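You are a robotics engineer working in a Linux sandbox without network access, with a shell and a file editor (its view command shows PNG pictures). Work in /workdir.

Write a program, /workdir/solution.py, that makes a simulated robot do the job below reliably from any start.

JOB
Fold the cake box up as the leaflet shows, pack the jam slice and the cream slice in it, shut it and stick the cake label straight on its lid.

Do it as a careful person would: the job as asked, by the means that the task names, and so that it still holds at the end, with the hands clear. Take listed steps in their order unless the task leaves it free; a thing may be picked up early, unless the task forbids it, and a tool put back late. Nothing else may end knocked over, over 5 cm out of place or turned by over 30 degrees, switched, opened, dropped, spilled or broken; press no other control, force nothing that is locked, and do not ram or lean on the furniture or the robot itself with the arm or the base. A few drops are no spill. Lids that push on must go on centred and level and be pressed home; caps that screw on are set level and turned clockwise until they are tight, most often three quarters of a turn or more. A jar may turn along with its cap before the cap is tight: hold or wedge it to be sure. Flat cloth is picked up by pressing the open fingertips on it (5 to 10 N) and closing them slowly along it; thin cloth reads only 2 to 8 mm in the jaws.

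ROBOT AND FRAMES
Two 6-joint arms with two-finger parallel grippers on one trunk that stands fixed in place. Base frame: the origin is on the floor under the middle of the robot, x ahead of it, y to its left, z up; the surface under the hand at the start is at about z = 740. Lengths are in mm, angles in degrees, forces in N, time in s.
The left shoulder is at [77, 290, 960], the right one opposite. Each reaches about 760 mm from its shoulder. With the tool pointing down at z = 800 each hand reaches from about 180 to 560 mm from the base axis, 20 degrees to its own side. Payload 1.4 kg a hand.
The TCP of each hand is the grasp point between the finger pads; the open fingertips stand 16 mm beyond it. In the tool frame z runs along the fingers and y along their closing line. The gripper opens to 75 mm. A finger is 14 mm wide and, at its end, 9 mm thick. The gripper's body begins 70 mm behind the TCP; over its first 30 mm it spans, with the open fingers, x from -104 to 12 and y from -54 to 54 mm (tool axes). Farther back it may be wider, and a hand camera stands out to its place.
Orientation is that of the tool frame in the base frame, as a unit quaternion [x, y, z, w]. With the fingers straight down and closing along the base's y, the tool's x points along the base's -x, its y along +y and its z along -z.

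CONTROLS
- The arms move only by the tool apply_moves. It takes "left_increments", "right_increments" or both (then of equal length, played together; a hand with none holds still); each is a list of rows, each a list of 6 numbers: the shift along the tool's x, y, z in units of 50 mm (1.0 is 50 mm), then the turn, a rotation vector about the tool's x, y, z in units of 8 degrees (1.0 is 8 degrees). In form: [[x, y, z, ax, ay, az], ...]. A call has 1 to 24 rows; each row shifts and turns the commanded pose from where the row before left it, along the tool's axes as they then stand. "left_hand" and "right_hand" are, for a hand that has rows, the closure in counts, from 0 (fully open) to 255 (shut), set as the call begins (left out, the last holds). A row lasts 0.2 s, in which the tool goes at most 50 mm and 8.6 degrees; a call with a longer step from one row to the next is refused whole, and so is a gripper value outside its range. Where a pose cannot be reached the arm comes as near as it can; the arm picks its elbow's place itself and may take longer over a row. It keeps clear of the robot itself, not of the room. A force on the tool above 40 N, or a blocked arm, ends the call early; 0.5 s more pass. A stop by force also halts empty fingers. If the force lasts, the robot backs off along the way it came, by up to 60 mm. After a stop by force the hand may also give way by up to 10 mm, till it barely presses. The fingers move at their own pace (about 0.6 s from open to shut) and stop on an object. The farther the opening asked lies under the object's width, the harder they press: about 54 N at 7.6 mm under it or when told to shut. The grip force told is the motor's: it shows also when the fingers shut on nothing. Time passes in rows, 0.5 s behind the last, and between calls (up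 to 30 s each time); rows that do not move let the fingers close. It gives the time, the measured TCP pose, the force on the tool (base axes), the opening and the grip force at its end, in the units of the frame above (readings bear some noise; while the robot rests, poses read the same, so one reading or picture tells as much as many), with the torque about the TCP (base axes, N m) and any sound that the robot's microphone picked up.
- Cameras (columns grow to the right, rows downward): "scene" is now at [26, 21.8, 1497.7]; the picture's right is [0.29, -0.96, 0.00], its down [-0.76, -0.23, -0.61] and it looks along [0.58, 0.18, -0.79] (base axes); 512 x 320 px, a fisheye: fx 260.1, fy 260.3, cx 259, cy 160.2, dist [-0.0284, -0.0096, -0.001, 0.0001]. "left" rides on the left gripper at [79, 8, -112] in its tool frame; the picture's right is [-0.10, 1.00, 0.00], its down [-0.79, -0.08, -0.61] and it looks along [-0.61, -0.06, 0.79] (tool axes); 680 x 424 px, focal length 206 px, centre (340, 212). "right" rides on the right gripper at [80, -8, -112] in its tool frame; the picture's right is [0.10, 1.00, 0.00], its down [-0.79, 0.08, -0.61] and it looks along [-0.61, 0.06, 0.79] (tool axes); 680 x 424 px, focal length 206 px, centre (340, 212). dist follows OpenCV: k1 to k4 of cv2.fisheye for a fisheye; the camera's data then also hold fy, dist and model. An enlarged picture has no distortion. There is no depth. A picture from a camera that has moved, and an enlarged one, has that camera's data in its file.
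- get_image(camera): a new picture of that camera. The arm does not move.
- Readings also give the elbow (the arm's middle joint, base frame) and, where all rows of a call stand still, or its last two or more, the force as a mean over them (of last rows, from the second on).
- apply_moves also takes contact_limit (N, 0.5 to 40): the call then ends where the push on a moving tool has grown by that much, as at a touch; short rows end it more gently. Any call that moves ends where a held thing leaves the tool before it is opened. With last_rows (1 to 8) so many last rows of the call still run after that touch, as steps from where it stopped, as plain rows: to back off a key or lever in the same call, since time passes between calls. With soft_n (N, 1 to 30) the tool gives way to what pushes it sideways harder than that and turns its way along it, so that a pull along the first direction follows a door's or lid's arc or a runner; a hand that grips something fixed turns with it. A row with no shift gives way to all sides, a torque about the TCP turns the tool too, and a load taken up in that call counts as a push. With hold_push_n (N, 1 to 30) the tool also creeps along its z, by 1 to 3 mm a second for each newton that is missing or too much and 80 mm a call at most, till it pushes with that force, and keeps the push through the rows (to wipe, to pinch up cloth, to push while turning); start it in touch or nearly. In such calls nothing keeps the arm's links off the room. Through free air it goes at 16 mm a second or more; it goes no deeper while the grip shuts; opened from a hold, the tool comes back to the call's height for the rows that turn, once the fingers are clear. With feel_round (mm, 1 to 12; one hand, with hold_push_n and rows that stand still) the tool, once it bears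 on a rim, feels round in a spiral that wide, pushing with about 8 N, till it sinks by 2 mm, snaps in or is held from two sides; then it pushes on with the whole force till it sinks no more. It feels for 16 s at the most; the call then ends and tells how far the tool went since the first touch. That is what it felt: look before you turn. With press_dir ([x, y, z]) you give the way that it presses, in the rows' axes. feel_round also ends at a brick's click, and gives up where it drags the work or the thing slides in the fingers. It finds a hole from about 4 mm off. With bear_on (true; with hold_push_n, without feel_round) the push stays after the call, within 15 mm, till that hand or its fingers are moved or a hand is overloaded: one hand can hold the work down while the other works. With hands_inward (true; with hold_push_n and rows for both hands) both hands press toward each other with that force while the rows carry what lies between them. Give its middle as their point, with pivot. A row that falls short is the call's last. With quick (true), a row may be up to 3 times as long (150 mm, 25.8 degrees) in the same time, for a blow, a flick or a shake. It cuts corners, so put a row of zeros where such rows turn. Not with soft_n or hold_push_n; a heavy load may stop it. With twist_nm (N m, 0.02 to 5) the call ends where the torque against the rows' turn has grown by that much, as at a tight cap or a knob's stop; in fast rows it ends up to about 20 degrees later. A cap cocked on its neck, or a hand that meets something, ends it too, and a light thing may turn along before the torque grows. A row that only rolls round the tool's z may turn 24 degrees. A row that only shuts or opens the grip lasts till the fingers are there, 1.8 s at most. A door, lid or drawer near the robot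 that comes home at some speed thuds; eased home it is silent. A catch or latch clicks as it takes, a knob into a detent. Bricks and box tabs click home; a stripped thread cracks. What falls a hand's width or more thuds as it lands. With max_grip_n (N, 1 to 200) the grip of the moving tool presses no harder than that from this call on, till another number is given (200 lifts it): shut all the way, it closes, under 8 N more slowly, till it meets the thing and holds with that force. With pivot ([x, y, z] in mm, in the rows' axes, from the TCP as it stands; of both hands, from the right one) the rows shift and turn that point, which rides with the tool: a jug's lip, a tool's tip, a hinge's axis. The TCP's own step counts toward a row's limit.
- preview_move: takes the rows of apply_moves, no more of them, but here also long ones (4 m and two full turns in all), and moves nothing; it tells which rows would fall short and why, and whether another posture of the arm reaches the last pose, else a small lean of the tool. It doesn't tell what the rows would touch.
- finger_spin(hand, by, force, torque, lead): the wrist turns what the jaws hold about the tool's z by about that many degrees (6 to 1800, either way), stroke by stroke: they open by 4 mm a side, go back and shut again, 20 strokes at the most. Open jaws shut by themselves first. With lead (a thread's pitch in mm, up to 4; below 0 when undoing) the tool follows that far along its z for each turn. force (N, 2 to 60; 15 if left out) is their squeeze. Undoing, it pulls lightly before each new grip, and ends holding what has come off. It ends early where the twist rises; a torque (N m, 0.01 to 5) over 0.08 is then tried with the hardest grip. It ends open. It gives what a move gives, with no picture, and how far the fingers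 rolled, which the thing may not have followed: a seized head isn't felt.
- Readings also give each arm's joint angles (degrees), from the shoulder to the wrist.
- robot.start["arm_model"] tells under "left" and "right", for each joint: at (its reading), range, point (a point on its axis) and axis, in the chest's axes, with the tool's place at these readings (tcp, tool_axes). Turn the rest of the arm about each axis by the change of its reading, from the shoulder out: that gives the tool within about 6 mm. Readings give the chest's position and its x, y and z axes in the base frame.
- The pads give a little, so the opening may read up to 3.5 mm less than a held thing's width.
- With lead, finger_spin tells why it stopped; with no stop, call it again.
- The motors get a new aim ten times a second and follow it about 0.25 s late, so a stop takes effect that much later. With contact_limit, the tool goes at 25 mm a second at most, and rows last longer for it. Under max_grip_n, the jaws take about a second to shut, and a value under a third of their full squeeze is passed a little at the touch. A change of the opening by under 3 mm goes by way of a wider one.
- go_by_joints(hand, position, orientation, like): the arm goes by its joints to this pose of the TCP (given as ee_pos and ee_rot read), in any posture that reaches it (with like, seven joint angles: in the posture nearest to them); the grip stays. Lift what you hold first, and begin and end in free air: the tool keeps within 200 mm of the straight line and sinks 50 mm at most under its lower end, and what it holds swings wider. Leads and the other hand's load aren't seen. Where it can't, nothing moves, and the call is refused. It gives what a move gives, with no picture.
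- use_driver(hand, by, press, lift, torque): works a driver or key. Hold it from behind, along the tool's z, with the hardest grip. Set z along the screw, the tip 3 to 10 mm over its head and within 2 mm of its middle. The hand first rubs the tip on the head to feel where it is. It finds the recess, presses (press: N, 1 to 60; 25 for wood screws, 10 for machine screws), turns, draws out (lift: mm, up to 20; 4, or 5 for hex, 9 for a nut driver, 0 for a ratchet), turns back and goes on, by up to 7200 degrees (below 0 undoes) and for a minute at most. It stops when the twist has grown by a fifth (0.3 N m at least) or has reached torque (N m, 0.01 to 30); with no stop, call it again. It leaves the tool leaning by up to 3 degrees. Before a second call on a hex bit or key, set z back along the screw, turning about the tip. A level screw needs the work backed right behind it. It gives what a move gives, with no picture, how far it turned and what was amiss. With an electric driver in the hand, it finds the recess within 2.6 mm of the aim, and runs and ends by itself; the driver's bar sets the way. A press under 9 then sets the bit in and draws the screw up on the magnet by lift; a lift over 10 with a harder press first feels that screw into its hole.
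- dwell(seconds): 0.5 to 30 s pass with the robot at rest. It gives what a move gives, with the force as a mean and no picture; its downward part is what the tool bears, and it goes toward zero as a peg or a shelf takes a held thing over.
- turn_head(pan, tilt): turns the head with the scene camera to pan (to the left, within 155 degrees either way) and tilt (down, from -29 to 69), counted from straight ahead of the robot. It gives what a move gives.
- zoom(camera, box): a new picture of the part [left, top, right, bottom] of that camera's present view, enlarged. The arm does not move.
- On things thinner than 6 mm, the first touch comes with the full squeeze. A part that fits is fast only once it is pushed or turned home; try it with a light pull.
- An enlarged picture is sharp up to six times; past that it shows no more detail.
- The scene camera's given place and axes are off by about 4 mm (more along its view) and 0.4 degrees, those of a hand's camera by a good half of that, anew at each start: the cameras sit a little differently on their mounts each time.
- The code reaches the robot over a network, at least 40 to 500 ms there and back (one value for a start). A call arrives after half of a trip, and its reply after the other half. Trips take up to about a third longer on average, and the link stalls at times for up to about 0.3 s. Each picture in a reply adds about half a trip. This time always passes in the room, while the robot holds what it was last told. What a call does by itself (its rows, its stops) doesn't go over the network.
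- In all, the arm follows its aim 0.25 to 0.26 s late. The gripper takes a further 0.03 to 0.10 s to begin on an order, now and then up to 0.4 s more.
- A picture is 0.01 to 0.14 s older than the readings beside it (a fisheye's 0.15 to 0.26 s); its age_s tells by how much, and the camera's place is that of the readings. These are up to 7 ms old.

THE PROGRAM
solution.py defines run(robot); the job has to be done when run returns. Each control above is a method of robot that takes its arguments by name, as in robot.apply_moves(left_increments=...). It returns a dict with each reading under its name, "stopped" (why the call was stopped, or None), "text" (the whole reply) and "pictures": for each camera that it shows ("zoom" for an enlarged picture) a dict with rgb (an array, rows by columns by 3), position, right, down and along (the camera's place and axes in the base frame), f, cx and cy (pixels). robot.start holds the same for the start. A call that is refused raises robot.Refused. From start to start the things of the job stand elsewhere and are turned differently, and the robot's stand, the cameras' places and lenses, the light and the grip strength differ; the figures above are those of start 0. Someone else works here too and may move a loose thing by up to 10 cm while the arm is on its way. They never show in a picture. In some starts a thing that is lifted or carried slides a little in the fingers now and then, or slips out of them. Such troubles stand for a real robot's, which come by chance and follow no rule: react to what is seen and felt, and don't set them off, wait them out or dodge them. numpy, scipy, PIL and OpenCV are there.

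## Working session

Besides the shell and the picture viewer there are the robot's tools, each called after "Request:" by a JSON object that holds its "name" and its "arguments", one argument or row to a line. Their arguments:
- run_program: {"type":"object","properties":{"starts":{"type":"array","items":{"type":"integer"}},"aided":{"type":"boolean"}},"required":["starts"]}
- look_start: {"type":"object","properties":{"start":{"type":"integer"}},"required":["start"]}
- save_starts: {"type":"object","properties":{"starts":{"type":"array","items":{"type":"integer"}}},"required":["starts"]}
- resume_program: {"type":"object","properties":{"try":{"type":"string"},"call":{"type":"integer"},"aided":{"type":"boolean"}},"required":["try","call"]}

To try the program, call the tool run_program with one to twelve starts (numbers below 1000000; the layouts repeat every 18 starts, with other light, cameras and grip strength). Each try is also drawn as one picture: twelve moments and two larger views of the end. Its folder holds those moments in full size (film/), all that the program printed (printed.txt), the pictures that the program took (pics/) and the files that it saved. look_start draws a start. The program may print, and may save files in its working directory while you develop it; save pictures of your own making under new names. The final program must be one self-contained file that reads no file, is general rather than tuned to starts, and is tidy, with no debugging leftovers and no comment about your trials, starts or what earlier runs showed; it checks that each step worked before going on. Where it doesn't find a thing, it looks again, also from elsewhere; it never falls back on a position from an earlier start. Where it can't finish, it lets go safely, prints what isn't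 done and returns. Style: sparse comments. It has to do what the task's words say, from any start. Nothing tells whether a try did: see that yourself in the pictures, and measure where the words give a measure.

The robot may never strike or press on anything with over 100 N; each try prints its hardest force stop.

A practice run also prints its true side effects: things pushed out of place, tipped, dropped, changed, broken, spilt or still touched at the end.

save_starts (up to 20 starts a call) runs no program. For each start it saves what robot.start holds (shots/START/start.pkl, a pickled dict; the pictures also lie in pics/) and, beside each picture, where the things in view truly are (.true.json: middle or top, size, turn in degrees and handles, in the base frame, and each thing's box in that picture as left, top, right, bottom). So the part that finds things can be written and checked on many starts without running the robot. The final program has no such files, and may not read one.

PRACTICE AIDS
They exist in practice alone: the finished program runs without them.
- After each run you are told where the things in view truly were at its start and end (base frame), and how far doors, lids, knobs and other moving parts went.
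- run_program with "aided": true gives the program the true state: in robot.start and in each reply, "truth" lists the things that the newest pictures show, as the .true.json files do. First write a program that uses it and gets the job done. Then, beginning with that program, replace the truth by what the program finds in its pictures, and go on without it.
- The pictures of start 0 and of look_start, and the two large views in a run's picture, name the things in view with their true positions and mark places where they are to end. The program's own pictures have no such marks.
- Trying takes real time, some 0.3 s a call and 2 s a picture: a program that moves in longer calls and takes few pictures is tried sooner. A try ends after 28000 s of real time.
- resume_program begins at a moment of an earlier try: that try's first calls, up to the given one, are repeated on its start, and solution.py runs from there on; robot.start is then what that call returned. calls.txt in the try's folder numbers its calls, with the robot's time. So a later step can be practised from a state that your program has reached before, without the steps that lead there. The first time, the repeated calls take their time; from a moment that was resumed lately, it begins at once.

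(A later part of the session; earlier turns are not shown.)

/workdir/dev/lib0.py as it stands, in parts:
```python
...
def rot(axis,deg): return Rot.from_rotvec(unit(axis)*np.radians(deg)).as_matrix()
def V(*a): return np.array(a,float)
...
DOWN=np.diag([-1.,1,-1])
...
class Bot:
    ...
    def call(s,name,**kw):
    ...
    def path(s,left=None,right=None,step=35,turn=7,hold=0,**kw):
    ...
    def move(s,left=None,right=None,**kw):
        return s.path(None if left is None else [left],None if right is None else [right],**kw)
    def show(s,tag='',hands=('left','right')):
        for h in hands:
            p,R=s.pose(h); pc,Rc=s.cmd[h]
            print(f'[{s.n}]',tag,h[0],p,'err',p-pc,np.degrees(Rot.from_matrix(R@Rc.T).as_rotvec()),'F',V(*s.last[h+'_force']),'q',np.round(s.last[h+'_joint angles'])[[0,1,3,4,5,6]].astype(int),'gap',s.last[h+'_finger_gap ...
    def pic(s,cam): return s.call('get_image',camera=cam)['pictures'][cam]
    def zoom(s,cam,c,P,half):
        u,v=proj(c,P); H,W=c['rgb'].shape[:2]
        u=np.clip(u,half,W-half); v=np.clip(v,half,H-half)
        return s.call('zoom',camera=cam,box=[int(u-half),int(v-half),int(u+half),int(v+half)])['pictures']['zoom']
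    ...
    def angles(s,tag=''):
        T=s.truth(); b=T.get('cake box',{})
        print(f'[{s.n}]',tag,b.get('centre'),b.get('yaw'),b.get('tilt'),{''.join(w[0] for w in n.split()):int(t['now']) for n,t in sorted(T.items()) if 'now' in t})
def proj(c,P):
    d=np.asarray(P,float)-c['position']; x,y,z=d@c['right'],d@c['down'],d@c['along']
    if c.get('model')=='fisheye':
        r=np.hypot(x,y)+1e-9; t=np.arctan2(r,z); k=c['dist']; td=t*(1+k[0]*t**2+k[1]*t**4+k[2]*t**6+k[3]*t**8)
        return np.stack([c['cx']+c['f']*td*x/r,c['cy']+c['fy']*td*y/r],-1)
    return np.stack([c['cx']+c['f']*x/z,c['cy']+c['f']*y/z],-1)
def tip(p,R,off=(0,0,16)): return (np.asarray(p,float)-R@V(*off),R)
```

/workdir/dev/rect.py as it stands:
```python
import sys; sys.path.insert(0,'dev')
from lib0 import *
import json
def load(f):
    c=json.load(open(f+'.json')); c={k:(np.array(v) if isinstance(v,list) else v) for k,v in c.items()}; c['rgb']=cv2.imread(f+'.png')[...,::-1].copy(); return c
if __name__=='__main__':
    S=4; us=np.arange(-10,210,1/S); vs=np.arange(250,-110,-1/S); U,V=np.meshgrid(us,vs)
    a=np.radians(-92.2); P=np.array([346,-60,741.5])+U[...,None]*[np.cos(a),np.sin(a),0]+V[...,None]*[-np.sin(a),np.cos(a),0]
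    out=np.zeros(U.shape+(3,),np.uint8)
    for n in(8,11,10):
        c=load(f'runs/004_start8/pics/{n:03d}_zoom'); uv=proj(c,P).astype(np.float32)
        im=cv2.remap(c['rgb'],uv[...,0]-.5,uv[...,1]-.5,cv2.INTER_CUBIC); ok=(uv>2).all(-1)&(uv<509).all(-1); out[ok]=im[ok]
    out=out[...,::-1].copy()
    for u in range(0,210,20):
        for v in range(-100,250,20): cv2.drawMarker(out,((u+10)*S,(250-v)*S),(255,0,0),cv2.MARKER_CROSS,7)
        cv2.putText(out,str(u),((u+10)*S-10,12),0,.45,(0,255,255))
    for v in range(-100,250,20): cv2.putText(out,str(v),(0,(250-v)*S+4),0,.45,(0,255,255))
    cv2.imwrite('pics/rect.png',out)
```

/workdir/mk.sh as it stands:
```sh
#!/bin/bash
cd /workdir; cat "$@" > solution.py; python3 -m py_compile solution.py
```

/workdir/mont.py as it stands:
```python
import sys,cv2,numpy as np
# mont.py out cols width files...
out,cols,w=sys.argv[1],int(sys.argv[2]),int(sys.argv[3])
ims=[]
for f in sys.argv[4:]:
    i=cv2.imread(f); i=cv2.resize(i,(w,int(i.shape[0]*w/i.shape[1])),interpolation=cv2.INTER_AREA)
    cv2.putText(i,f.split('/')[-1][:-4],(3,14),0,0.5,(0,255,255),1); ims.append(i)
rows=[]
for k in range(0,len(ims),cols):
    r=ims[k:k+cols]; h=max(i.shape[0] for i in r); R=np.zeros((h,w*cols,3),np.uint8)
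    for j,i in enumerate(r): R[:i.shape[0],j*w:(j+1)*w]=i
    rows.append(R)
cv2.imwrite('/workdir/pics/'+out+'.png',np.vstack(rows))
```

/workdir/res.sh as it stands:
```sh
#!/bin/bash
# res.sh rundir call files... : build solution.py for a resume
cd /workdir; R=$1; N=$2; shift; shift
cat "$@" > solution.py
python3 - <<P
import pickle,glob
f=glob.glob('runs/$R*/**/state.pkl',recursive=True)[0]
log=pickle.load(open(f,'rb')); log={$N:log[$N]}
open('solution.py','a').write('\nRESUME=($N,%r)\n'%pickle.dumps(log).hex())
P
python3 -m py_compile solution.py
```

Request:
{"name": "run_program", "arguments": {
  "starts": [3],
  "aided": true
}}

```text
start 3: the program ran to its end; ended at 19 s after 19 calls; force stops 0; side effects: bx label feed is still touched; bx box is still touched; picture: runs/006_start3/film.png
truly, at the start (base frame, mm): cake box middle [407.0, -41.0, 741.0], turned -89.0 degrees; jam slice middle [354.0, 199.0, 753.0], turned -63.0 degrees; cake box inside top [411.0, -41.0, 742.0], turned -89.0 degrees; cream slice middle [621.0, 228.0, 753.0], turned -139.0 degrees; cake label middle [468.0, -371.0, 815.0], turned -108.0 degrees; cake box right front ear middle [339.0, -145.0, 741.0], turned to -0.0 degrees (shut 90.0, open 0.0); cake box left front ear middle [335.0, 61.0, 741.0], turned to -0.0 degrees (shut 90.0, open 0.0); cake box right outer wall middle [409.0, -153.0, 741.0], turned to -0.0 degrees (shut 90.0, open 0.0); cake box right wall top middle [409.0, -181.0, 741.0], turned to -0.0 degrees (shut 90.0, open 0.0); cake box front wall middle [335.0, -42.0, 741.0], turned to 0.0 degrees (shut 90.0, open 0.0); cake box right inner wall middle [410.0, -209.0, 741.0], turned to -0.0 degrees (shut 90.0, open 0.0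); cake box left outer wall middle [405.0, 71.0, 741.0], turned to -0.0 degrees (shut 90.0, open 0.0); cake box left wall top middle [405.0, 99.0, 741.0], turned to -0.0 degrees (shut 90.0, open 0.0); cake box left inner wall middle [404.0, 127.0, 741.0], turned to -0.0 degrees (shut 90.0, open 0.0); cake box right back ear middle [479.0, -143.0, 741.0], turned to 0.0 degrees (shut 90.0, open 0.0); cake box left back ear middle [475.0, 63.0, 741.0], turned to 0.0 degrees (shut 90.0, open 0.0)
truly, at the end (base frame, mm): cake box middle [408.0, -43.0, 741.0], turned -89.0 degrees; jam slice middle [354.0, 199.0, 753.0], turned -63.0 degrees; cake box inside top [412.0, -43.0, 742.0], turned -89.0 degrees; cream slice middle [621.0, 228.0, 753.0], turned -139.0 degrees; cake label middle [468.0, -371.0, 815.0], turned -108.0 degrees; cake box left outer wall middle [406.0, 69.0, 741.0], turned to 0.0 degrees (shut 90.0, open 0.0); cake box right inner wall middle [411.0, -211.0, 741.0], turned to 0.0 degrees (shut 90.0, open 0.0); cake box left back ear middle [476.0, 61.0, 741.0], turned to 0.0 degrees (shut 90.0, open 0.0); cake box back wall middle [480.0, -42.0, 741.0], turned to 0.0 degrees (shut 90.0, open 0.0); cake box right wall top middle [410.0, -183.0, 741.0], turned to 0.0 degrees (shut 90.0, open 0.0); cake box left wall top middle [406.0, 97.0, 741.0], turned to -0.0 degrees (shut 90.0, open 0.0); cake box left front ear middle [336.0, 59.0, 741.0], turned to 0.0 degrees (shut 90.0, open 0.0); cake box front wall middle [336.0, -44.0, 741.0], turned to 0.1 degrees (shut 90.0, open 0.0); cake box right outer wall middle [410.0, -155.0, 741.0], turned to 0.0 degrees (shut 90.0, open 0.0); cake box left inner wall middle [405.0, 125.0, 741.0], turned to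 -0.0 degrees (shut 90.0, open 0.0); cake box right back ear middle [480.0, -145.0, 741.0], turned to 0.0 degrees (shut 90.0, open 0.0)
truly, parts that move: cake box right front ear turns from 90 (shut) to 0 (open) degrees: -0 at the start, -0 to -0 on the way, -0 at the end; cake box left front ear turns from 90 (shut) to 0 (open) degrees: -0 at the start, -0 to -0 on the way, 0 at the end; cake box right outer wall turns from 90 (shut) to 0 (open) degrees: -0 at the start, -0 to -0 on the way, 0 at the end; cake box right wall top turns from 90 (shut) to 0 (open) degrees: -0 at the start, -0 to -0 on the way, 0 at the end; cake box front wall turns from 90 (shut) to 0 (open) degrees: 0 at the start, 0 to 0.1 on the way, 0.1 at the end; cake box right inner wall turns from 90 (shut) to 0 (open) degrees: -0 at the start, -0 to -0 on the way, 0 at the end; cake box left outer wall turns from 90 (shut) to 0 (open) degrees: -0 at the start, -0 to -0 on the way, 0 at the end; cake box left wall top turns from 90 (shut) to 0 (open) degrees: -0 at the start, -0 to -0 on the way, -0 at the end
] [ 2.3 -1.2 -0.4] F [-8.5  0.4 18.8] q [ -9  44  94  50  43 -13] gap 73.5
[7] 735 l [407.4   6.7 761.6] err [ 0.4 -1.3 12.7] [-0.5 -0.  -0.1] F [-1.4  1.2  4.6] q [28 50 91 24 63 32] gap 0.0
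[7] 735 r [ 414.8 -241.3  822.7] err [ 4.8  5.5 49.9] [ 2.8 -1.  -0.7] F [-10.4   0.2  20.7] q [ -9  44  94  50  43 -13] gap 73.4
[8] 730 l [408.2   5.5 761.1] err [ 1.2 -2.5 17.2] [-1.1 -0.1 -0.2] F [-2.   2.3  7.1] q [28 51 91 23 63 32] gap 0.0
[8] 730 r [ 415.1 -241.3  822.7] err [ 5.1  5.5 54.9] [ 3.2 -1.  -0.9] F [-11.9   0.9  23.9] q [-10  44  94  50  42 -13] gap 73.3
[10]  [408.0, -43.0, 741.0] -89.0 0 {'bw': 0, 'fw': 0, 'lbe': 0, 'lfe': 0, 'liw': 0, 'low': 0, 'lwt': 0, 'rbe': 0, 'riw': 0, 'row': 0, 'rwt': 0}
[12] -250 r [ 416.7 -238.8  823.5] err [ 6.7 -4.  52.7] [ 3.3 -0.8 -2.1] F [-7.2 -5.4 22.6] q [ -9  44  95  49  42 -11] gap 73.7
[12]  [408.0, -43.0, 741.0] -89.0 0 {'bw': 0, 'fw': 0, 'lbe': 0, 'lfe': 0, 'liw': 0, 'low': 0, 'lwt': 0, 'rbe': 0, 'riw': 0, 'row': 0, 'rwt': 0}
[13] -240 r [ 418.6 -236.3  822.5] err [  8.6 -11.5  51.7] [ 2.2 -0.3 -3.1] F [-8.4 -8.1 24.3] q [-9 43 96 47 43 -8] gap 73.8
[13]  [408.0, -43.0, 741.0] -89.0 0 {'bw': 0, 'fw': 0, 'lbe': 0, 'lfe': 0, 'liw': 0, 'low': 0, 'lwt': 0, 'rbe': 0, 'riw': 0, 'row': 0, 'rwt': 0}
[14] -232 r [ 419.8 -234.3  821.4] err [  9.8 -17.5  50.6] [ 0.9  0.1 -3.9] F [ -8.1 -10.9  25.2] q [-8 42 96 46 44 -6] gap 73.8
[14]  [408.0, -43.0, 741.0] -89.0 0 {'bw': 0, 'fw': 0, 'lbe': 0, 'lfe': 0, 'liw': 0, 'low': 0, 'lwt': 0, 'rbe': 0, 'riw': 0, 'row': 0, 'rwt': 0}
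[15] -224 r [ 420.8 -232.3  819.3] err [ 10.8 -23.5  48.5] [-0.8  0.4 -4.4] F [ -9.3 -10.8  25.9] q [-7 42 97 44 46 -4] gap 73.9
[15]  [408.0, -43.0, 741.0] -89.0 0 {'bw': 0, 'fw': 0, 'lbe': 0, 'lfe': 0, 'liw': 0, 'low': 0, 'lwt': 0, 'rbe': 0, 'riw': 0, 'row': 0, 'rwt': 0}
[16] -216 r [ 421.5 -230.9  816.8] err [ 11.5 -30.1  46. ] [-2.6  0.3 -5. ] F [-14.  -11.2  26.3] q [-7 41 97 43 48 -2] gap 74.0
[16]  [408.0, -43.0, 741.0] -89.0 0 {'bw': 0, 'fw': 0, 'lbe': 0, 'lfe': 0, 'liw': 0, 'low': 0, 'lwt': 0, 'rbe': 0, 'riw': 0, 'row': 0, 'rwt': 0}
[17] -206 r [ 423.3 -228.8  814.6] err [ 13.3 -38.   43.8] [-4.5  0.9 -6. ] F [-11.1 -14.8  28.4] q [-6 41 98 42 50  0] gap 74.1
[17]  [408.0, -43.0, 741.0] -89.0 0 {'bw': 0, 'fw': 0, 'lbe': 0, 'lfe': 0, 'liw': 0, 'low': 0, 'lwt': 0, 'rbe': 0, 'riw': 0, 'row': 0, 'rwt': 0}
[18]  [408.0, -43.0, 741.0] -89.0 0 {'bw': 0, 'fw': 0, 'lbe': 0, 'lfe': 0, 'liw': 0, 'low': 0, 'lwt': 0, 'rbe': 0, 'riw': 0, 'row': 0, 'rwt': 0}
```

```bash
cd /workdir
cat > dev/lay.py <<'E'
import sys; sys.path.insert(0,'dev')
from rect import *
ims=[]
for i in range(18):
    S=0.42; xs=np.arange(850,130,-1/S); ys=np.arange(620,-700,-1/S); Yg,Xg=np.meshgrid(ys,xs)
    P=np.stack([Xg,Yg,Xg*0+740],-1); c=load(f'shots/{i}/pics/000_scene'); uv=proj(c,P).astype(np.float32)
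    im=cv2.remap(c['rgb'],uv[...,0],uv[...,1],cv2.INTER_CUBIC)[...,::-1].copy()
    px=lambda p:(int((620-p[1])*S),int((850-p[0])*S))
    T={}
    for cc in ['scene','left','right']:
        for t in json.load(open(f'shots/{i}/pics/000_{cc}.true.json'))['things']: T[t['name']]=t
    def rect(C,yaw,a,b,col):
        R=rot(Z,yaw); q=np.array([px(V(*C)+R@V(s*a/2,t*b/2,0)) for s,t in((1,1),(1,-1),(-1,-1),(-1,1))]); cv2.polylines(im,[q],True,col)
    l=T['cake label']; rect(V(*l['centre'])+rot(Z,l['yaw'])@V(0,49,0),l['yaw'],120,118,(0,255,255))
    for n in('jam slice','cream slice'): rect(T[n]['centre'],T[n]['yaw'],70,42,(0,255,0))
    for x in range(200,801,100):
        for y in range(-600,601,100): cv2.circle(im,px((x,y)),1,(255,0,0) if y and x!=400 else (255,255,255),-1)
    cv2.putText(im,str(i),(5,20),0,.7,(0,255,255),2); ims.append(im)
cv2.imwrite('pics/m.png',np.vstack([np.hstack(ims[i:i+3]) for i in range(0,18,3)]))
E
python3 dev/lay.py
```

```text
(no output)
```

View /workdir/pics/m.png

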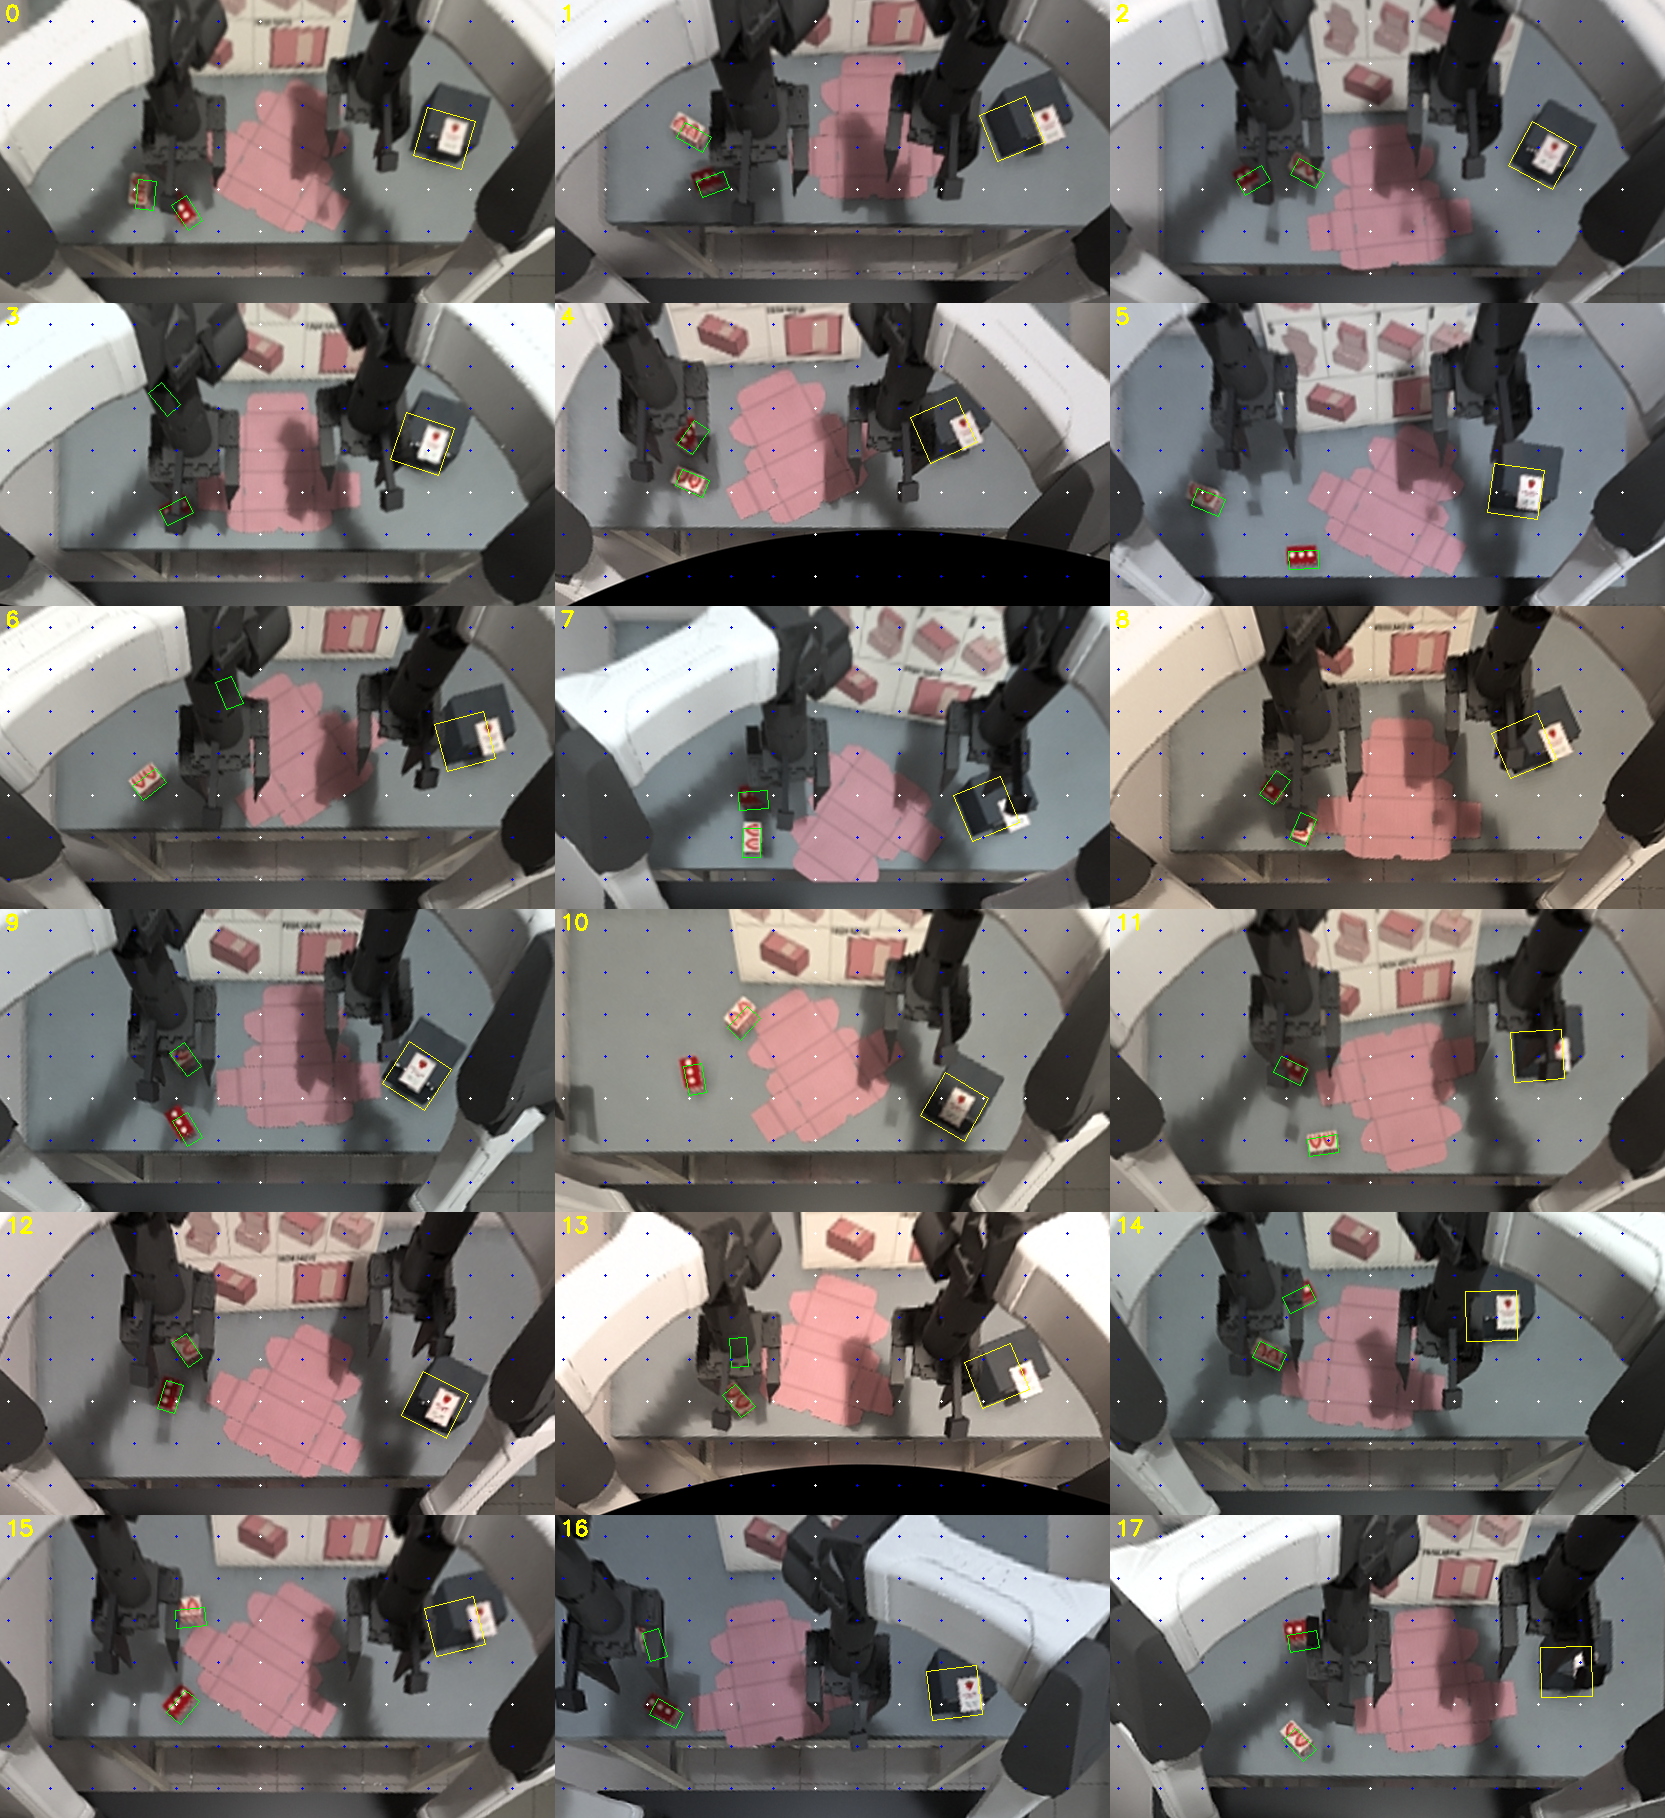

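```bash
cd /workdir
cat > dev/e3.py <<'E'
def run(robot):
    b=Bot(robot)
    b.call('turn_head',pan=0,tilt=65)
    B=rot(Z,-83); O=V(313,-47,740); W=lambda u,v,z:O+B@V(u,v,z); Q=rot(Z,7)
    L=Q@rot(X,-30)@DOWN; R=Q@rot(X,45)@DOWN; F=(0,-37.5,16)
    b.move(left=tip(W(-30,0,50),L),right=tip(W(220,0,50),R,F),left_hand=255,right_hand=0,hold=1); b.show()
    for z in (20,10,5,0,-5,-10):
        b.move(left=tip(W(-30,0,z*2),L),right=tip(W(220,0,z),R,F),hold=2); b.show(z)
    c=b.pic('scene'); b.zoom('scene',c,W(170,0,20),45); b.angles()
    cr=b.pic('right')
    for u in (208,198,190,182,174,164):
        b.move(right=tip(W(u,0,-6),R,F),step=5,hold=1); b.show(u,['right'])
    b.zoom('scene',c,W(170,0,20),45); b.angles()
    cr=b.pic('right')
E
./mk.sh dev/lib0.py dev/e3.py
```

```text
(no output)
```

Request:
{"name": "run_program", "arguments": {
  "starts": [2],
  "aided": true
}}

```text
start 2: the program ran to its end; ended at 20 s after 19 calls; force stops 0; side effects: bx box is still touched; bx box right inner is still touched; picture: runs/007_start2/film.png
truly, at the start (base frame, mm): cake box middle [313.0, -47.0, 741.0], turned -83.0 degrees; jam slice middle [420.0, 278.0, 753.0], turned -59.0 degrees; cake box inside top [317.0, -47.0, 742.0], turned -83.0 degrees; cream slice middle [436.0, 150.0, 753.0], turned 60.0 degrees; cake label middle [436.0, -386.0, 815.0], turned -119.0 degrees; cake box left inner wall middle [293.0, 120.0, 741.0], turned to -0.0 degrees (shut 90.0, open 0.0); cake box left wall top middle [297.0, 92.0, 741.0], turned to -0.0 degrees (shut 90.0, open 0.0); cake box left outer wall middle [300.0, 64.0, 741.0], turned to -0.0 degrees (shut 90.0, open 0.0); cake box left back ear middle [371.0, 64.0, 741.0],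 turned to 0.0 degrees (shut 90.0, open 0.0); cake box left front ear middle [231.0, 47.0, 741.0], turned to -0.0 degrees (shut 90.0, open 0.0); cake box right outer wall middle [327.0, -158.0, 741.0], turned to -0.0 degrees (shut 90.0, open 0.0); cake box left lid wing middle [445.0, 66.0, 741.0], turned to 0.0 degrees (shut 90.0, open 0.0); cake box right front ear middle [256.0, -158.0, 741.0], turned to -0.0 degrees (shut 90.0, open 0.0); cake box right wall top middle [330.0, -186.0, 741.0], turned to -0.0 degrees (shut 90.0, open 0.0); cake box right back ear middle [395.0, -141.0, 741.0], turned to 0.0 degrees (shut 90.0, open 0.0); cake box front wall middle [242.0, -56.0, 741.0], turned to 0.0 degrees (shut 90.0, open 0.0)
truly, at the end (base frame, mm): cake box middle [318.0, -60.0, 741.0], turned -84.0 degrees; jam slice middle [420.0, 278.0, 753.0], turned -59.0 degrees; cake box inside top [322.0, -59.0, 742.0], turned -84.0 degrees; cream slice middle [436.0, 150.0, 753.0], turned 60.0 degrees; cake label middle [436.0, -386.0, 815.0], turned -119.0 degrees; cake box right inner wall middle [336.0, -226.0, 741.0], turned to -0.0 degrees (shut 90.0, open 0.0); cake box right wall top middle [333.0, -199.0, 741.0], turned to -0.0 degrees (shut 90.0, open 0.0); cake box right outer wall middle [330.0, -171.0, 741.0], turned to 0.0 degrees (shut 90.0, open 0.0); cake box left outer wall middle [306.0, 52.0, 741.0], turned to 0.1 degrees (shut 90.0, open 0.0); cake box back wall middle [390.0, -52.0, 741.0], turned to 0.0 degrees (shut 90.0, open 0.0); cake box front wall middle [247.0, -67.0, 741.0], turned to 0.1 degrees (shut 90.0, open 0.0); cake box left back ear middle [376.0, 51.0, 741.0], turned to 0.0 degrees (shut 90.0, open 0.0); cake box left front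 ear middle [237.0, 35.0, 741.0], turned to 0.0 degrees (shut 90.0, open 0.0); cake box right back ear middle [399.0, -154.0, 741.0], turned to 0.0 degrees (shut 90.0, open 0.0); cake box left wall top middle [302.0, 80.0, 741.0], turned to -0.0 degrees (shut 90.0, open 0.0); cake box right front ear middle [259.0, -170.0, 741.0], turned to 0.0 degrees (shut 90.0, open 0.0)
truly, parts that move: cake box left inner wall turns from 90 (shut) to 0 (open) degrees: -0 at the start, -0 to -0 on the way, -0 at the end; cake box left wall top turns from 90 (shut) to 0 (open) degrees: -0 at the start, -0 to -0 on the way, -0 at the end; cake box left outer wall turns from 90 (shut) to 0 (open) degrees: -0 at the start, -0 to 0.1 on the way, 0.1 at the end; cake box left back ear turns from 90 (shut) to 0 (open) degrees: 0 at the start, 0 to 0 on the way, 0 at the end; cake box left front ear turns from 90 (shut) to 0 (open) degrees: -0 at the start, -0 to -0 on the way, 0 at the end; cake box right outer wall turns from 90 (shut) to 0 (open) degrees: -0 at the start, -0 to -0 on the way, 0 at the end; cake box left lid wing turns from 90 (shut) to 0 (open) degrees: 0 at the start, 0 to 0 on the way, 0 at the end; cake box right front ear turns from 90 (shut) to 0 (open) degrees: -0 at the start, -0 to -0 on the way, 0 at the end
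] F [-0.4  0.5  1. ] q [ 38  30 118   9  70  49] gap 0.0
[3] 20 r [ 339.1 -250.3  800.2] err [ 1.1 -0.   2.4] [-0.1 -0.3 -0.2] F [ 0.3 -1.   0.7] q [-10  38 110  48  48 -24] gap 75.1
[4] 10 l [310.4  -9.2 775.6] err [2.  0.1 1.7] [ 0.2 -0.2 -0.1] F [ 0.5 -0.1  0.5] q [ 38  34 119   5  70  49] gap 0.0
[4] 10 r [ 338.1 -250.4  790.7] err [ 0.1 -0.1  2.9] [-0.1 -0.1 -0.2] F [-0.4  0.6  0.8] q [-10  40 111  46  48 -24] gap 75.1
[5] 5 l [309.2  -8.3 764.9] err [0.8 1.  1. ] [0.4 0.  0. ] F [-1.7  0.4  1.8] q [ 38  36 119   3  70  49] gap 0.0
[5] 5 r [ 338.  -250.5  784.7] err [ 0.  -0.2  1.9] [-0.1 -0.1 -0.2] F [-0.7  0.9  0.7] q [-10  41 111  45  48 -24] gap 75.1
[6] 0 l [310.5  -9.4 757.8] err [ 2.1 -0.1  3.9] [ 0.  -0.2 -0.1] F [1.  0.4 3.1] q [ 38  37 120   1  69  49] gap 0.0
[6] 0 r [ 337.8 -250.4  782.6] err [-0.2 -0.1  4.8] [ 0.  -0.1 -0.2] F [-0.9 -0.3  3.1] q [-10  41 111  45  48 -24] gap 74.8
[7] -5 l [313.  -14.  757.1] err [ 4.6 -4.7 13.2] [-1.3 -0.7 -0.1] F [-0.6  1.9  6.1] q [ 38  38 119  -1  69  49] gap 0.0
[7] -5 r [ 338.1 -250.5  782.3] err [ 0.1 -0.2  9.5] [ 0.1  0.1 -0.3] F [-1.2 -0.7  5.5] q [-10  41 110  45  48 -24] gap 74.8
[8] -10 l [316.3 -19.7 755.8] err [  7.9 -10.4  21.9] [-3.4 -1.1 -0.2] F [1.6 0.9 3.9] q [ 38  39 119  -3  67  50] gap 0.0
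[8] -10 r [ 339.1 -250.5  781.6] err [ 1.1 -0.2 13.8] [ 0.1  0.5 -0.6] F [-2.2 -0.4  7.8] q [-10  42 110  45  47 -23] gap 74.5
[10]  [318.0, -59.0, 741.0] -84.0 0 {'bw': 0, 'fw': 0, 'lbe': 0, 'lfe': 0, 'low': 0, 'lwt': 0, 'rbe': 0, 'rfe': 0, 'riw': 0, 'row': 0, 'rwt': 0}
[12] 208 r [ 340.  -248.4  781.5] err [  3.5 -10.    9.7] [-1.   0.5 -1.4] F [ 0.9 -7.8  6.6] q [-10  41 111  43  48 -21] gap 74.6
[13] 198 r [ 339.9 -246.3  780.6] err [  4.6 -17.9   8.8] [-3.   0.1 -1.4] F [  1.7 -10.3   9.8] q [ -9  40 112  41  50 -19] gap 74.9
[14] 190 r [ 340.2 -244.5  779.8] err [  5.9 -24.    8. ] [-4.6  0.1 -1.5] F [  1.1 -12.1  11.4] q [ -8  39 113  40  51 -18] gap 75.0
[15] 182 r [ 341.6 -238.2  779.7] err [  8.3 -25.6   7.9] [-5.3 -0.4 -1.4] F [  1.1 -11.9  11.8] q [ -7  38 114  38  51 -16] gap 75.0
[16] 174 r [ 341.6 -232.4  779.2] err [  9.2 -27.8   7.4] [-6.4 -1.1 -1.2] F [  0.7 -11.2  12.5] q [ -5  37 115  37  52 -14] gap 75.0
[17] 164 r [ 342.9 -224.8  779. ] err [ 11.8 -30.1   7.2] [-6.7 -1.4 -1.6] F [  0.4 -13.1  13.5] q [ -4  36 116  34  52 -12] gap 75.0
[18]  [318.0, -60.0, 741.0] -84.0 0 {'bw': 0, 'fw': 0, 'lbe': 0, 'lfe': 0, 'low': 0, 'lwt': 0, 'rbe': 0, 'rfe': 0, 'riw': 0, 'row': 0, 'rwt': 0}
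```

```bash
cd /workdir; R=$(ls -d runs/*|tail -1); head -14 $R/printed.txt; python3 mont.py m 2 680 $(ls $R/pics/*.png | tail -4)
```

```text
[2]  l [310.1  -7.9 806.1] err [1.7 1.4 2.2] [ 0.2 -0.1  0. ] F [ 3.8 -3.  -1. ] q [ 38  29 118  11  70  49] gap 0.0
[2]  r [ 336.8 -250.4  828.2] err [-1.2 -0.1  0.4] [-0.1 -0.3 -0.4] F [-2.6  0.3 -0.7] q [-10  34 110  52  48 -24] gap 75.1
[3] 20 l [309.6  -8.6 795.4] err [1.2 0.7 1.5] [ 0.3 -0.   0. ] F [-0.4  0.5  1. ] q [ 38  30 118   9  70  49] gap 0.0
[3] 20 r [ 339.1 -250.3  800.2] err [ 1.1 -0.   2.4] [-0.1 -0.3 -0.2] F [ 0.3 -1.   0.7] q [-10  38 110  48  48 -24] gap 75.1
[4] 10 l [310.4  -9.2 775.6] err [2.  0.1 1.7] [ 0.2 -0.2 -0.1] F [ 0.5 -0.1  0.5] q [ 38  34 119   5  70  49] gap 0.0
[4] 10 r [ 338.1 -250.4  790.7] err [ 0.1 -0.1  2.9] [-0.1 -0.1 -0.2] F [-0.4  0.6  0.8] q [-10  40 111  46  48 -24] gap 75.1
[5] 5 l [309.2  -8.3 764.9] err [0.8 1.  1. ] [0.4 0.  0. ] F [-1.7  0.4  1.8] q [ 38  36 119   3  70  49] gap 0.0
[5] 5 r [ 338.  -250.5  784.7] err [ 0.  -0.2  1.9] [-0.1 -0.1 -0.2] F [-0.7  0.9  0.7] q [-10  41 111  45  48 -24] gap 75.1
[6] 0 l [310.5  -9.4 757.8] err [ 2.1 -0.1  3.9] [ 0.  -0.2 -0.1] F [1.  0.4 3.1] q [ 38  37 120   1  69  49] gap 0.0
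[6] 0 r [ 337.8 -250.4  782.6] err [-0.2 -0.1  4.8] [ 0.  -0.1 -0.2] F [-0.9 -0.3  3.1] q [-10  41 111  45  48 -24] gap 74.8
[7] -5 l [313.  -14.  757.1] err [ 4.6 -4.7 13.2] [-1.3 -0.7 -0.1] F [-0.6  1.9  6.1] q [ 38  38 119  -1  69  49] gap 0.0
[7] -5 r [ 338.1 -250.5  782.3] err [ 0.1 -0.2  9.5] [ 0.1  0.1 -0.3] F [-1.2 -0.7  5.5] q [-10  41 110  45  48 -24] gap 74.8
[8] -10 l [316.3 -19.7 755.8] err [  7.9 -10.4  21.9] [-3.4 -1.1 -0.2] F [1.6 0.9 3.9] q [ 38  39 119  -3  67  50] gap 0.0
[8] -10 r [ 339.1 -250.5  781.6] err [ 1.1 -0.2 13.8] [ 0.1  0.5 -0.6] F [-2.2 -0.4  7.8] q [-10  42 110  45  47 -23] gap 74.5
```

View /workdir/pics/m.png

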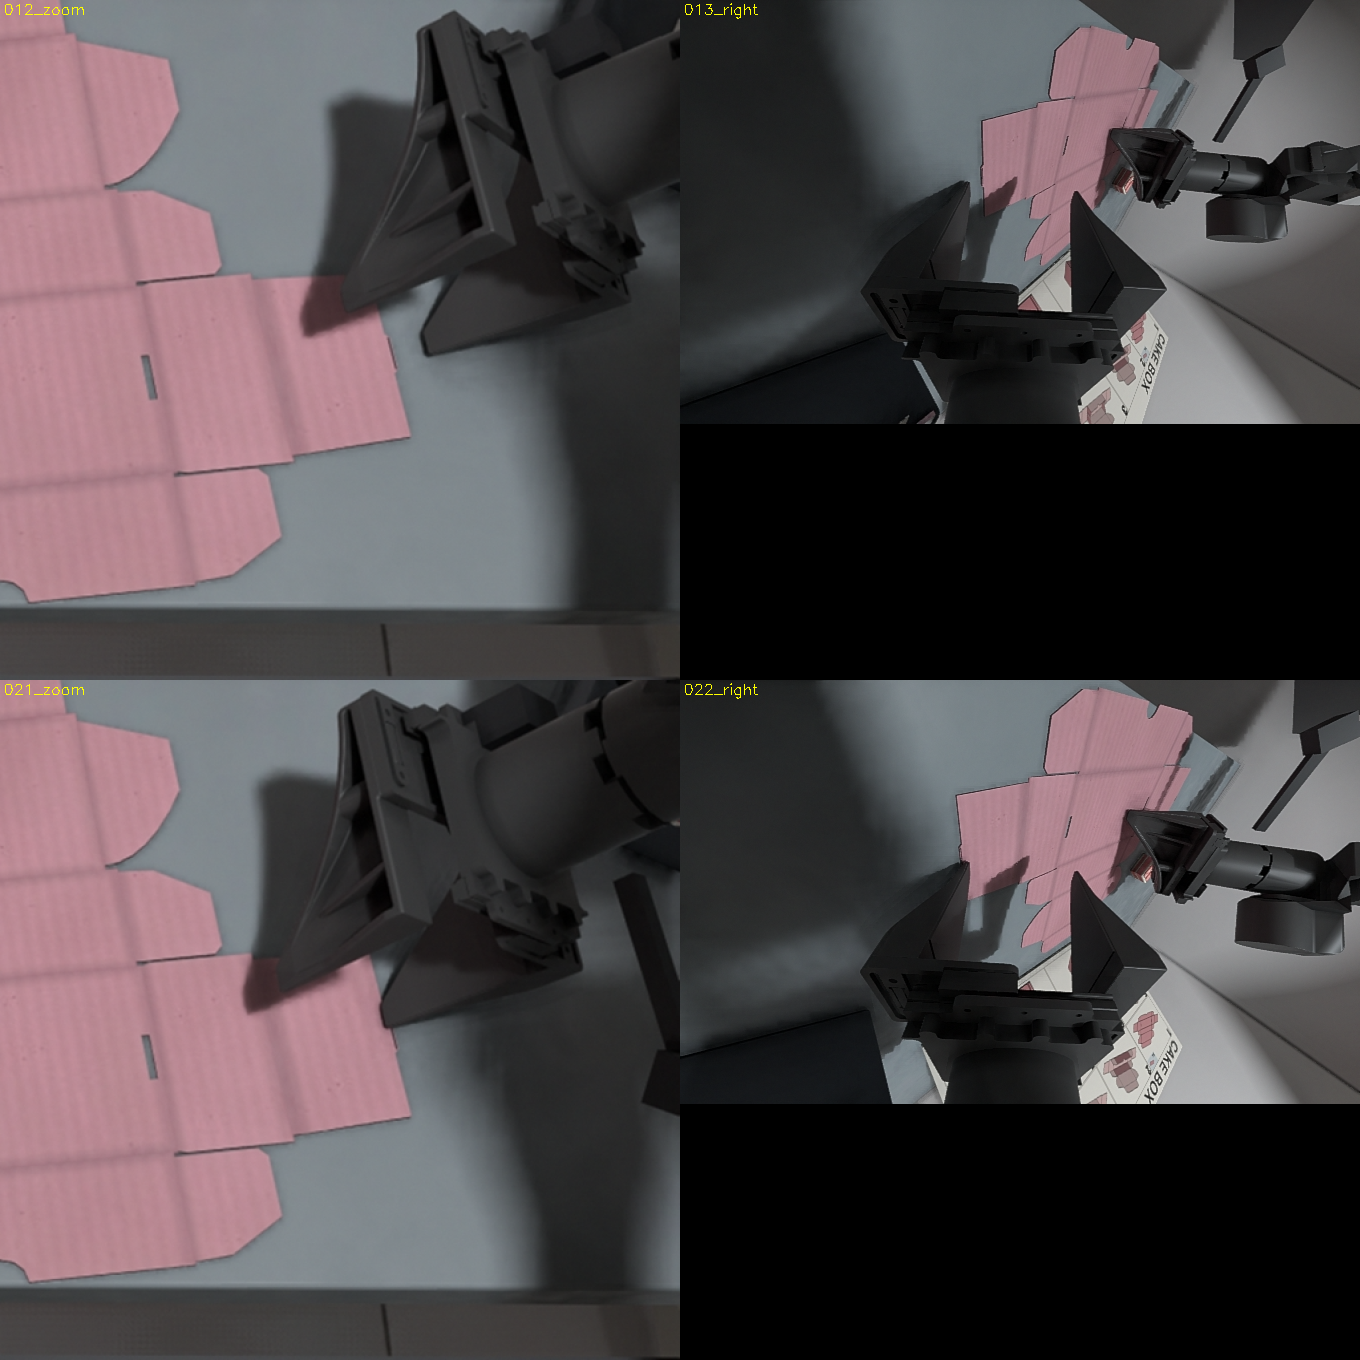

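```bash
cd /workdir; cat > dev/e4.py <<'E'
def run(robot):
    b=Bot(robot)
    B=rot(Z,-83); O=V(313,-47,740); W=lambda u,v,z:O+B@V(u,v,z); Q=rot(Z,7)
    L=Q@rot(X,-30)@DOWN; R=Q@rot(X,45)@DOWN; F=(0,-37.5,16)
    c=b.pic('scene')
    for u,z in ((164,-6),(170,-2),(176,2),(180,6),(182,12),(182,20),(175,35),(160,55)):
        b.move(right=tip(W(u,0,z),R,F),step=5,hold=1); b.show((u,z),['right']); b.angles()
        if z in(2,12,55): b.zoom('scene',c,W(170,0,20),45)
    cr=b.pic('right')
E
./res.sh 007 19 dev/lib0.py dev/e4.py
```

```text
(no output)
```

Request:
{"name": "resume_program", "arguments": {
  "try": "runs/007_start2",
  "call": 19,
  "aided": true
}}

```text
start 2: the program ran to its end; ended at 32 s after 13 calls; force stops 0; side effects: bx box is still touched; picture: runs/008_start2/film.png
truly, at the start (base frame, mm): cake box middle [313.0, -47.0, 741.0], turned -83.0 degrees; jam slice middle [420.0, 278.0, 753.0], turned -59.0 degrees; cake box inside top [317.0, -47.0, 742.0], turned -83.0 degrees; cream slice middle [436.0, 150.0, 753.0], turned 60.0 degrees; cake label middle [436.0, -386.0, 815.0], turned -119.0 degrees; cake box left inner wall middle [293.0, 120.0, 741.0], turned to -0.0 degrees (shut 90.0, open 0.0); cake box left wall top middle [297.0, 92.0, 741.0], turned to -0.0 degrees (shut 90.0, open 0.0); cake box left outer wall middle [300.0, 64.0, 741.0], turned to -0.0 degrees (shut 90.0, open 0.0); cake box left back ear middle [371.0, 64.0, 741.0], turned to 0.0 degrees (shut 90.0, open 0.0); cake box left front ear middle [231.0, 47.0, 741.0], turned to -0.0 degrees (shut 90.0, open 0.0); cake box right outer wall middle [327.0, -158.0, 741.0], turned to -0.0 degrees (shut 90.0, open 0.0); cake box left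 lid wing middle [445.0, 66.0, 741.0], turned to 0.0 degrees (shut 90.0, open 0.0); cake box right front ear middle [256.0, -158.0, 741.0], turned to -0.0 degrees (shut 90.0, open 0.0); cake box right wall top middle [330.0, -186.0, 741.0], turned to -0.0 degrees (shut 90.0, open 0.0); cake box right back ear middle [395.0, -141.0, 741.0], turned to 0.0 degrees (shut 90.0, open 0.0); cake box front wall middle [242.0, -56.0, 741.0], turned to 0.0 degrees (shut 90.0, open 0.0)
truly, at the end (base frame, mm): cake box middle [317.0, -59.0, 741.0], turned -84.0 degrees; jam slice middle [420.0, 278.0, 753.0], turned -59.0 degrees; cake box inside top [321.0, -58.0, 742.0], turned -84.0 degrees; cream slice middle [436.0, 150.0, 753.0], turned 60.0 degrees; cake label middle [436.0, -386.0, 815.0], turned -119.0 degrees; cake box left outer wall middle [305.0, 53.0, 741.0], turned to 0.1 degrees (shut 90.0, open 0.0); cake box back wall middle [389.0, -51.0, 741.0], turned to 0.0 degrees (shut 90.0, open 0.0); cake box front wall middle [246.0, -67.0, 741.0], turned to 0.1 degrees (shut 90.0, open 0.0); cake box right wall top middle [333.0, -198.0, 741.0], turned to -0.0 degrees (shut 90.0, open 0.0); cake box right outer wall middle [330.0, -170.0, 741.0], turned to 0.0 degrees (shut 90.0, open 0.0); cake box right inner wall middle [336.0, -225.0, 741.0], turned to -0.0 degrees (shut 90.0, open 0.0); cake box left back ear middle [376.0, 52.0, 741.0], turned to 0.0 degrees (shut 90.0, open 0.0); cake box left front ear middle [236.0, 36.0, 741.0], turned to 0.0 degrees (shut 90.0, open 0.0); cake box left wall top middle [302.0, 81.0, 741.0], turned to -0.0 degrees (shut 90.0, open 0.0); cake box right back ear middle [399.0, -153.0, 741.0], turned to 0.0 degrees (shut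 90.0, open 0.0); cake box right front ear middle [259.0, -169.0, 741.0], turned to 0.0 degrees (shut 90.0, open 0.0)
truly, parts that move: cake box left inner wall turns from 90 (shut) to 0 (open) degrees: -0 at the start, -0 to -0 on the way, -0 at the end; cake box left wall top turns from 90 (shut) to 0 (open) degrees: -0 at the start, -0 to -0 on the way, -0 at the end; cake box left outer wall turns from 90 (shut) to 0 (open) degrees: -0 at the start, -0 to 0.1 on the way, 0.1 at the end; cake box left back ear turns from 90 (shut) to 0 (open) degrees: 0 at the start, 0 to 0 on the way, 0 at the end; cake box left front ear turns from 90 (shut) to 0 (open) degrees: -0 at the start, -0 to -0 on the way, 0 at the end; cake box right outer wall turns from 90 (shut) to 0 (open) degrees: -0 at the start, -0 to -0 on the way, 0 at the end; cake box left lid wing turns from 90 (shut) to 0 (open) degrees: 0 at the start, 0 to 0 on the way, 0 at the end; cake box right front ear turns from 90 (shut) to 0 (open) degrees: -0 at the start, -0 to -0 on the way, 0 at the end
[21] (164, -6) r [ 343.5 -222.6  779.2] err [ 12.4 -27.9   7.4] [-6.4 -1.8 -1.4] F [  0.1 -12.4  14.2] q [ -4  36 116  34  52 -12] gap 75.1
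[21]  [317.0, -59.0, 741.0] -84.0 0 {'bw': 0, 'fw': 0, 'lbe': 0, 'lfe': 0, 'low': 0, 'lwt': 0, 'rbe': 0, 'rfe': 0, 'riw': 0, 'row': 0, 'rwt': 0}
[22] (170, -2) r [ 343.2 -223.3  779.3] err [ 11.3 -22.7   3.5] [-6.3 -1.9 -0.9] F [-0.7 -8.  10.8] q [ -4  36 116  34  52 -12] gap 75.1
[22]  [317.0, -59.0, 741.0] -84.0 0 {'bw': 0, 'fw': 0, 'lbe': 0, 'lfe': 0, 'low': 0, 'lwt': 0, 'rbe': 0, 'rfe': 0, 'riw': 0, 'row': 0, 'rwt': 0}
[23] (176, 2) r [ 341.3 -224.1  780. ] err [  8.7 -17.5   0.2] [-5.7 -2.4  0.1] F [-2.9 -4.1  6.5] q [ -4  36 116  35  52 -14] gap 75.1
[23]  [317.0, -59.0, 741.0] -84.0 0 {'bw': 0, 'fw': 0, 'lbe': 0, 'lfe': 0, 'low': 0, 'lwt': 0, 'rbe': 0, 'rfe': 0, 'riw': 0, 'row': 0, 'rwt': 0}
[25] (180, 6) r [ 341.2 -225.2  780.9] err [  8.1 -14.6  -2.9] [-4.5 -2.2  0.3] F [-0.2 -2.8  3.8] q [ -4  37 115  36  50 -15] gap 75.1
[25]  [317.0, -59.0, 741.0] -84.0 0 {'bw': 0, 'fw': 0, 'lbe': 0, 'lfe': 0, 'low': 0, 'lwt': 0, 'rbe': 0, 'rfe': 0, 'riw': 0, 'row': 0, 'rwt': 0}
[26] (182, 12) r [ 340.9 -225.5  781.6] err [  7.6 -12.9  -8.2] [-4.4 -2.4  0.5] F [-0.6 -2.5  0.9] q [ -5  37 115  36  50 -16] gap 75.1
[26]  [317.0, -58.0, 741.0] -84.0 0 {'bw': 0, 'fw': 0, 'lbe': 0, 'lfe': 0, 'low': 0, 'lwt': 0, 'rbe': 0, 'rfe': 0, 'riw': 0, 'row': 0, 'rwt': 0}
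[28] (182, 20) r [ 333.3 -216.2  793.4] err [-0.  -3.6 -4.4] [-1.1 -0.2  0.2] F [ 1.5 -0.5 -1.1] q [ -4  36 115  40  47 -16] gap 75.1
[28]  [317.0, -59.0, 741.0] -84.0 0 {'bw': 0, 'fw': 0, 'lbe': 0, 'lfe': 0, 'low': 0, 'lwt': 0, 'rbe': 0, 'rfe': 0, 'riw': 0, 'row': 0, 'rwt': 0}
[29] (175, 35) r [ 334.2 -207.6  810.1] err [ 1.7 -2.  -2.7] [-0.6 -0.4  0.1] F [ 0.8 -0.5 -0.8] q [ -3  34 115  41  46 -14] gap 75.1
[29]  [317.0, -59.0, 741.0] -84.0 0 {'bw': 0, 'fw': 0, 'lbe': 0, 'lfe': 0, 'low': 0, 'lwt': 0, 'rbe': 0, 'rfe': 0, 'riw': 0, 'row': 0, 'rwt': 0}
[30] (160, 55) r [ 331.5 -191.5  829.9] err [ 0.9 -0.8 -2.9] [-0.3 -0.2  0.1] F [ 1.6 -0.4 -0.4] q [  0  30 116  42  46 -10] gap 75.1
[30]  [317.0, -59.0, 741.0] -84.0 0 {'bw': 0, 'fw': 0, 'lbe': 0, 'lfe': 0, 'low': 0, 'lwt': 0, 'rbe': 0, 'rfe': 0, 'riw': 0, 'row': 0, 'rwt': 0}
```

```bash
cd /workdir; R=$(ls -d runs/*|tail -1); head -4 $R/printed.txt; python3 mont.py m 4 400 $(ls $R/pics/*.png | tail -4)
```

```text
[21] (164, -6) r [ 343.5 -222.6  779.2] err [ 12.4 -27.9   7.4] [-6.4 -1.8 -1.4] F [  0.1 -12.4  14.2] q [ -4  36 116  34  52 -12] gap 75.1
[21]  [317.0, -59.0, 741.0] -84.0 0 {'bw': 0, 'fw': 0, 'lbe': 0, 'lfe': 0, 'low': 0, 'lwt': 0, 'rbe': 0, 'rfe': 0, 'riw': 0, 'row': 0, 'rwt': 0}
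[22] (170, -2) r [ 343.2 -223.3  779.3] err [ 11.3 -22.7   3.5] [-6.3 -1.9 -0.9] F [-0.7 -8.  10.8] q [ -4  36 116  34  52 -12] gap 75.1
[22]  [317.0, -59.0, 741.0] -84.0 0 {'bw': 0, 'fw': 0, 'lbe': 0, 'lfe': 0, 'low': 0, 'lwt': 0, 'rbe': 0, 'rfe': 0, 'riw': 0, 'row': 0, 'rwt': 0}
```

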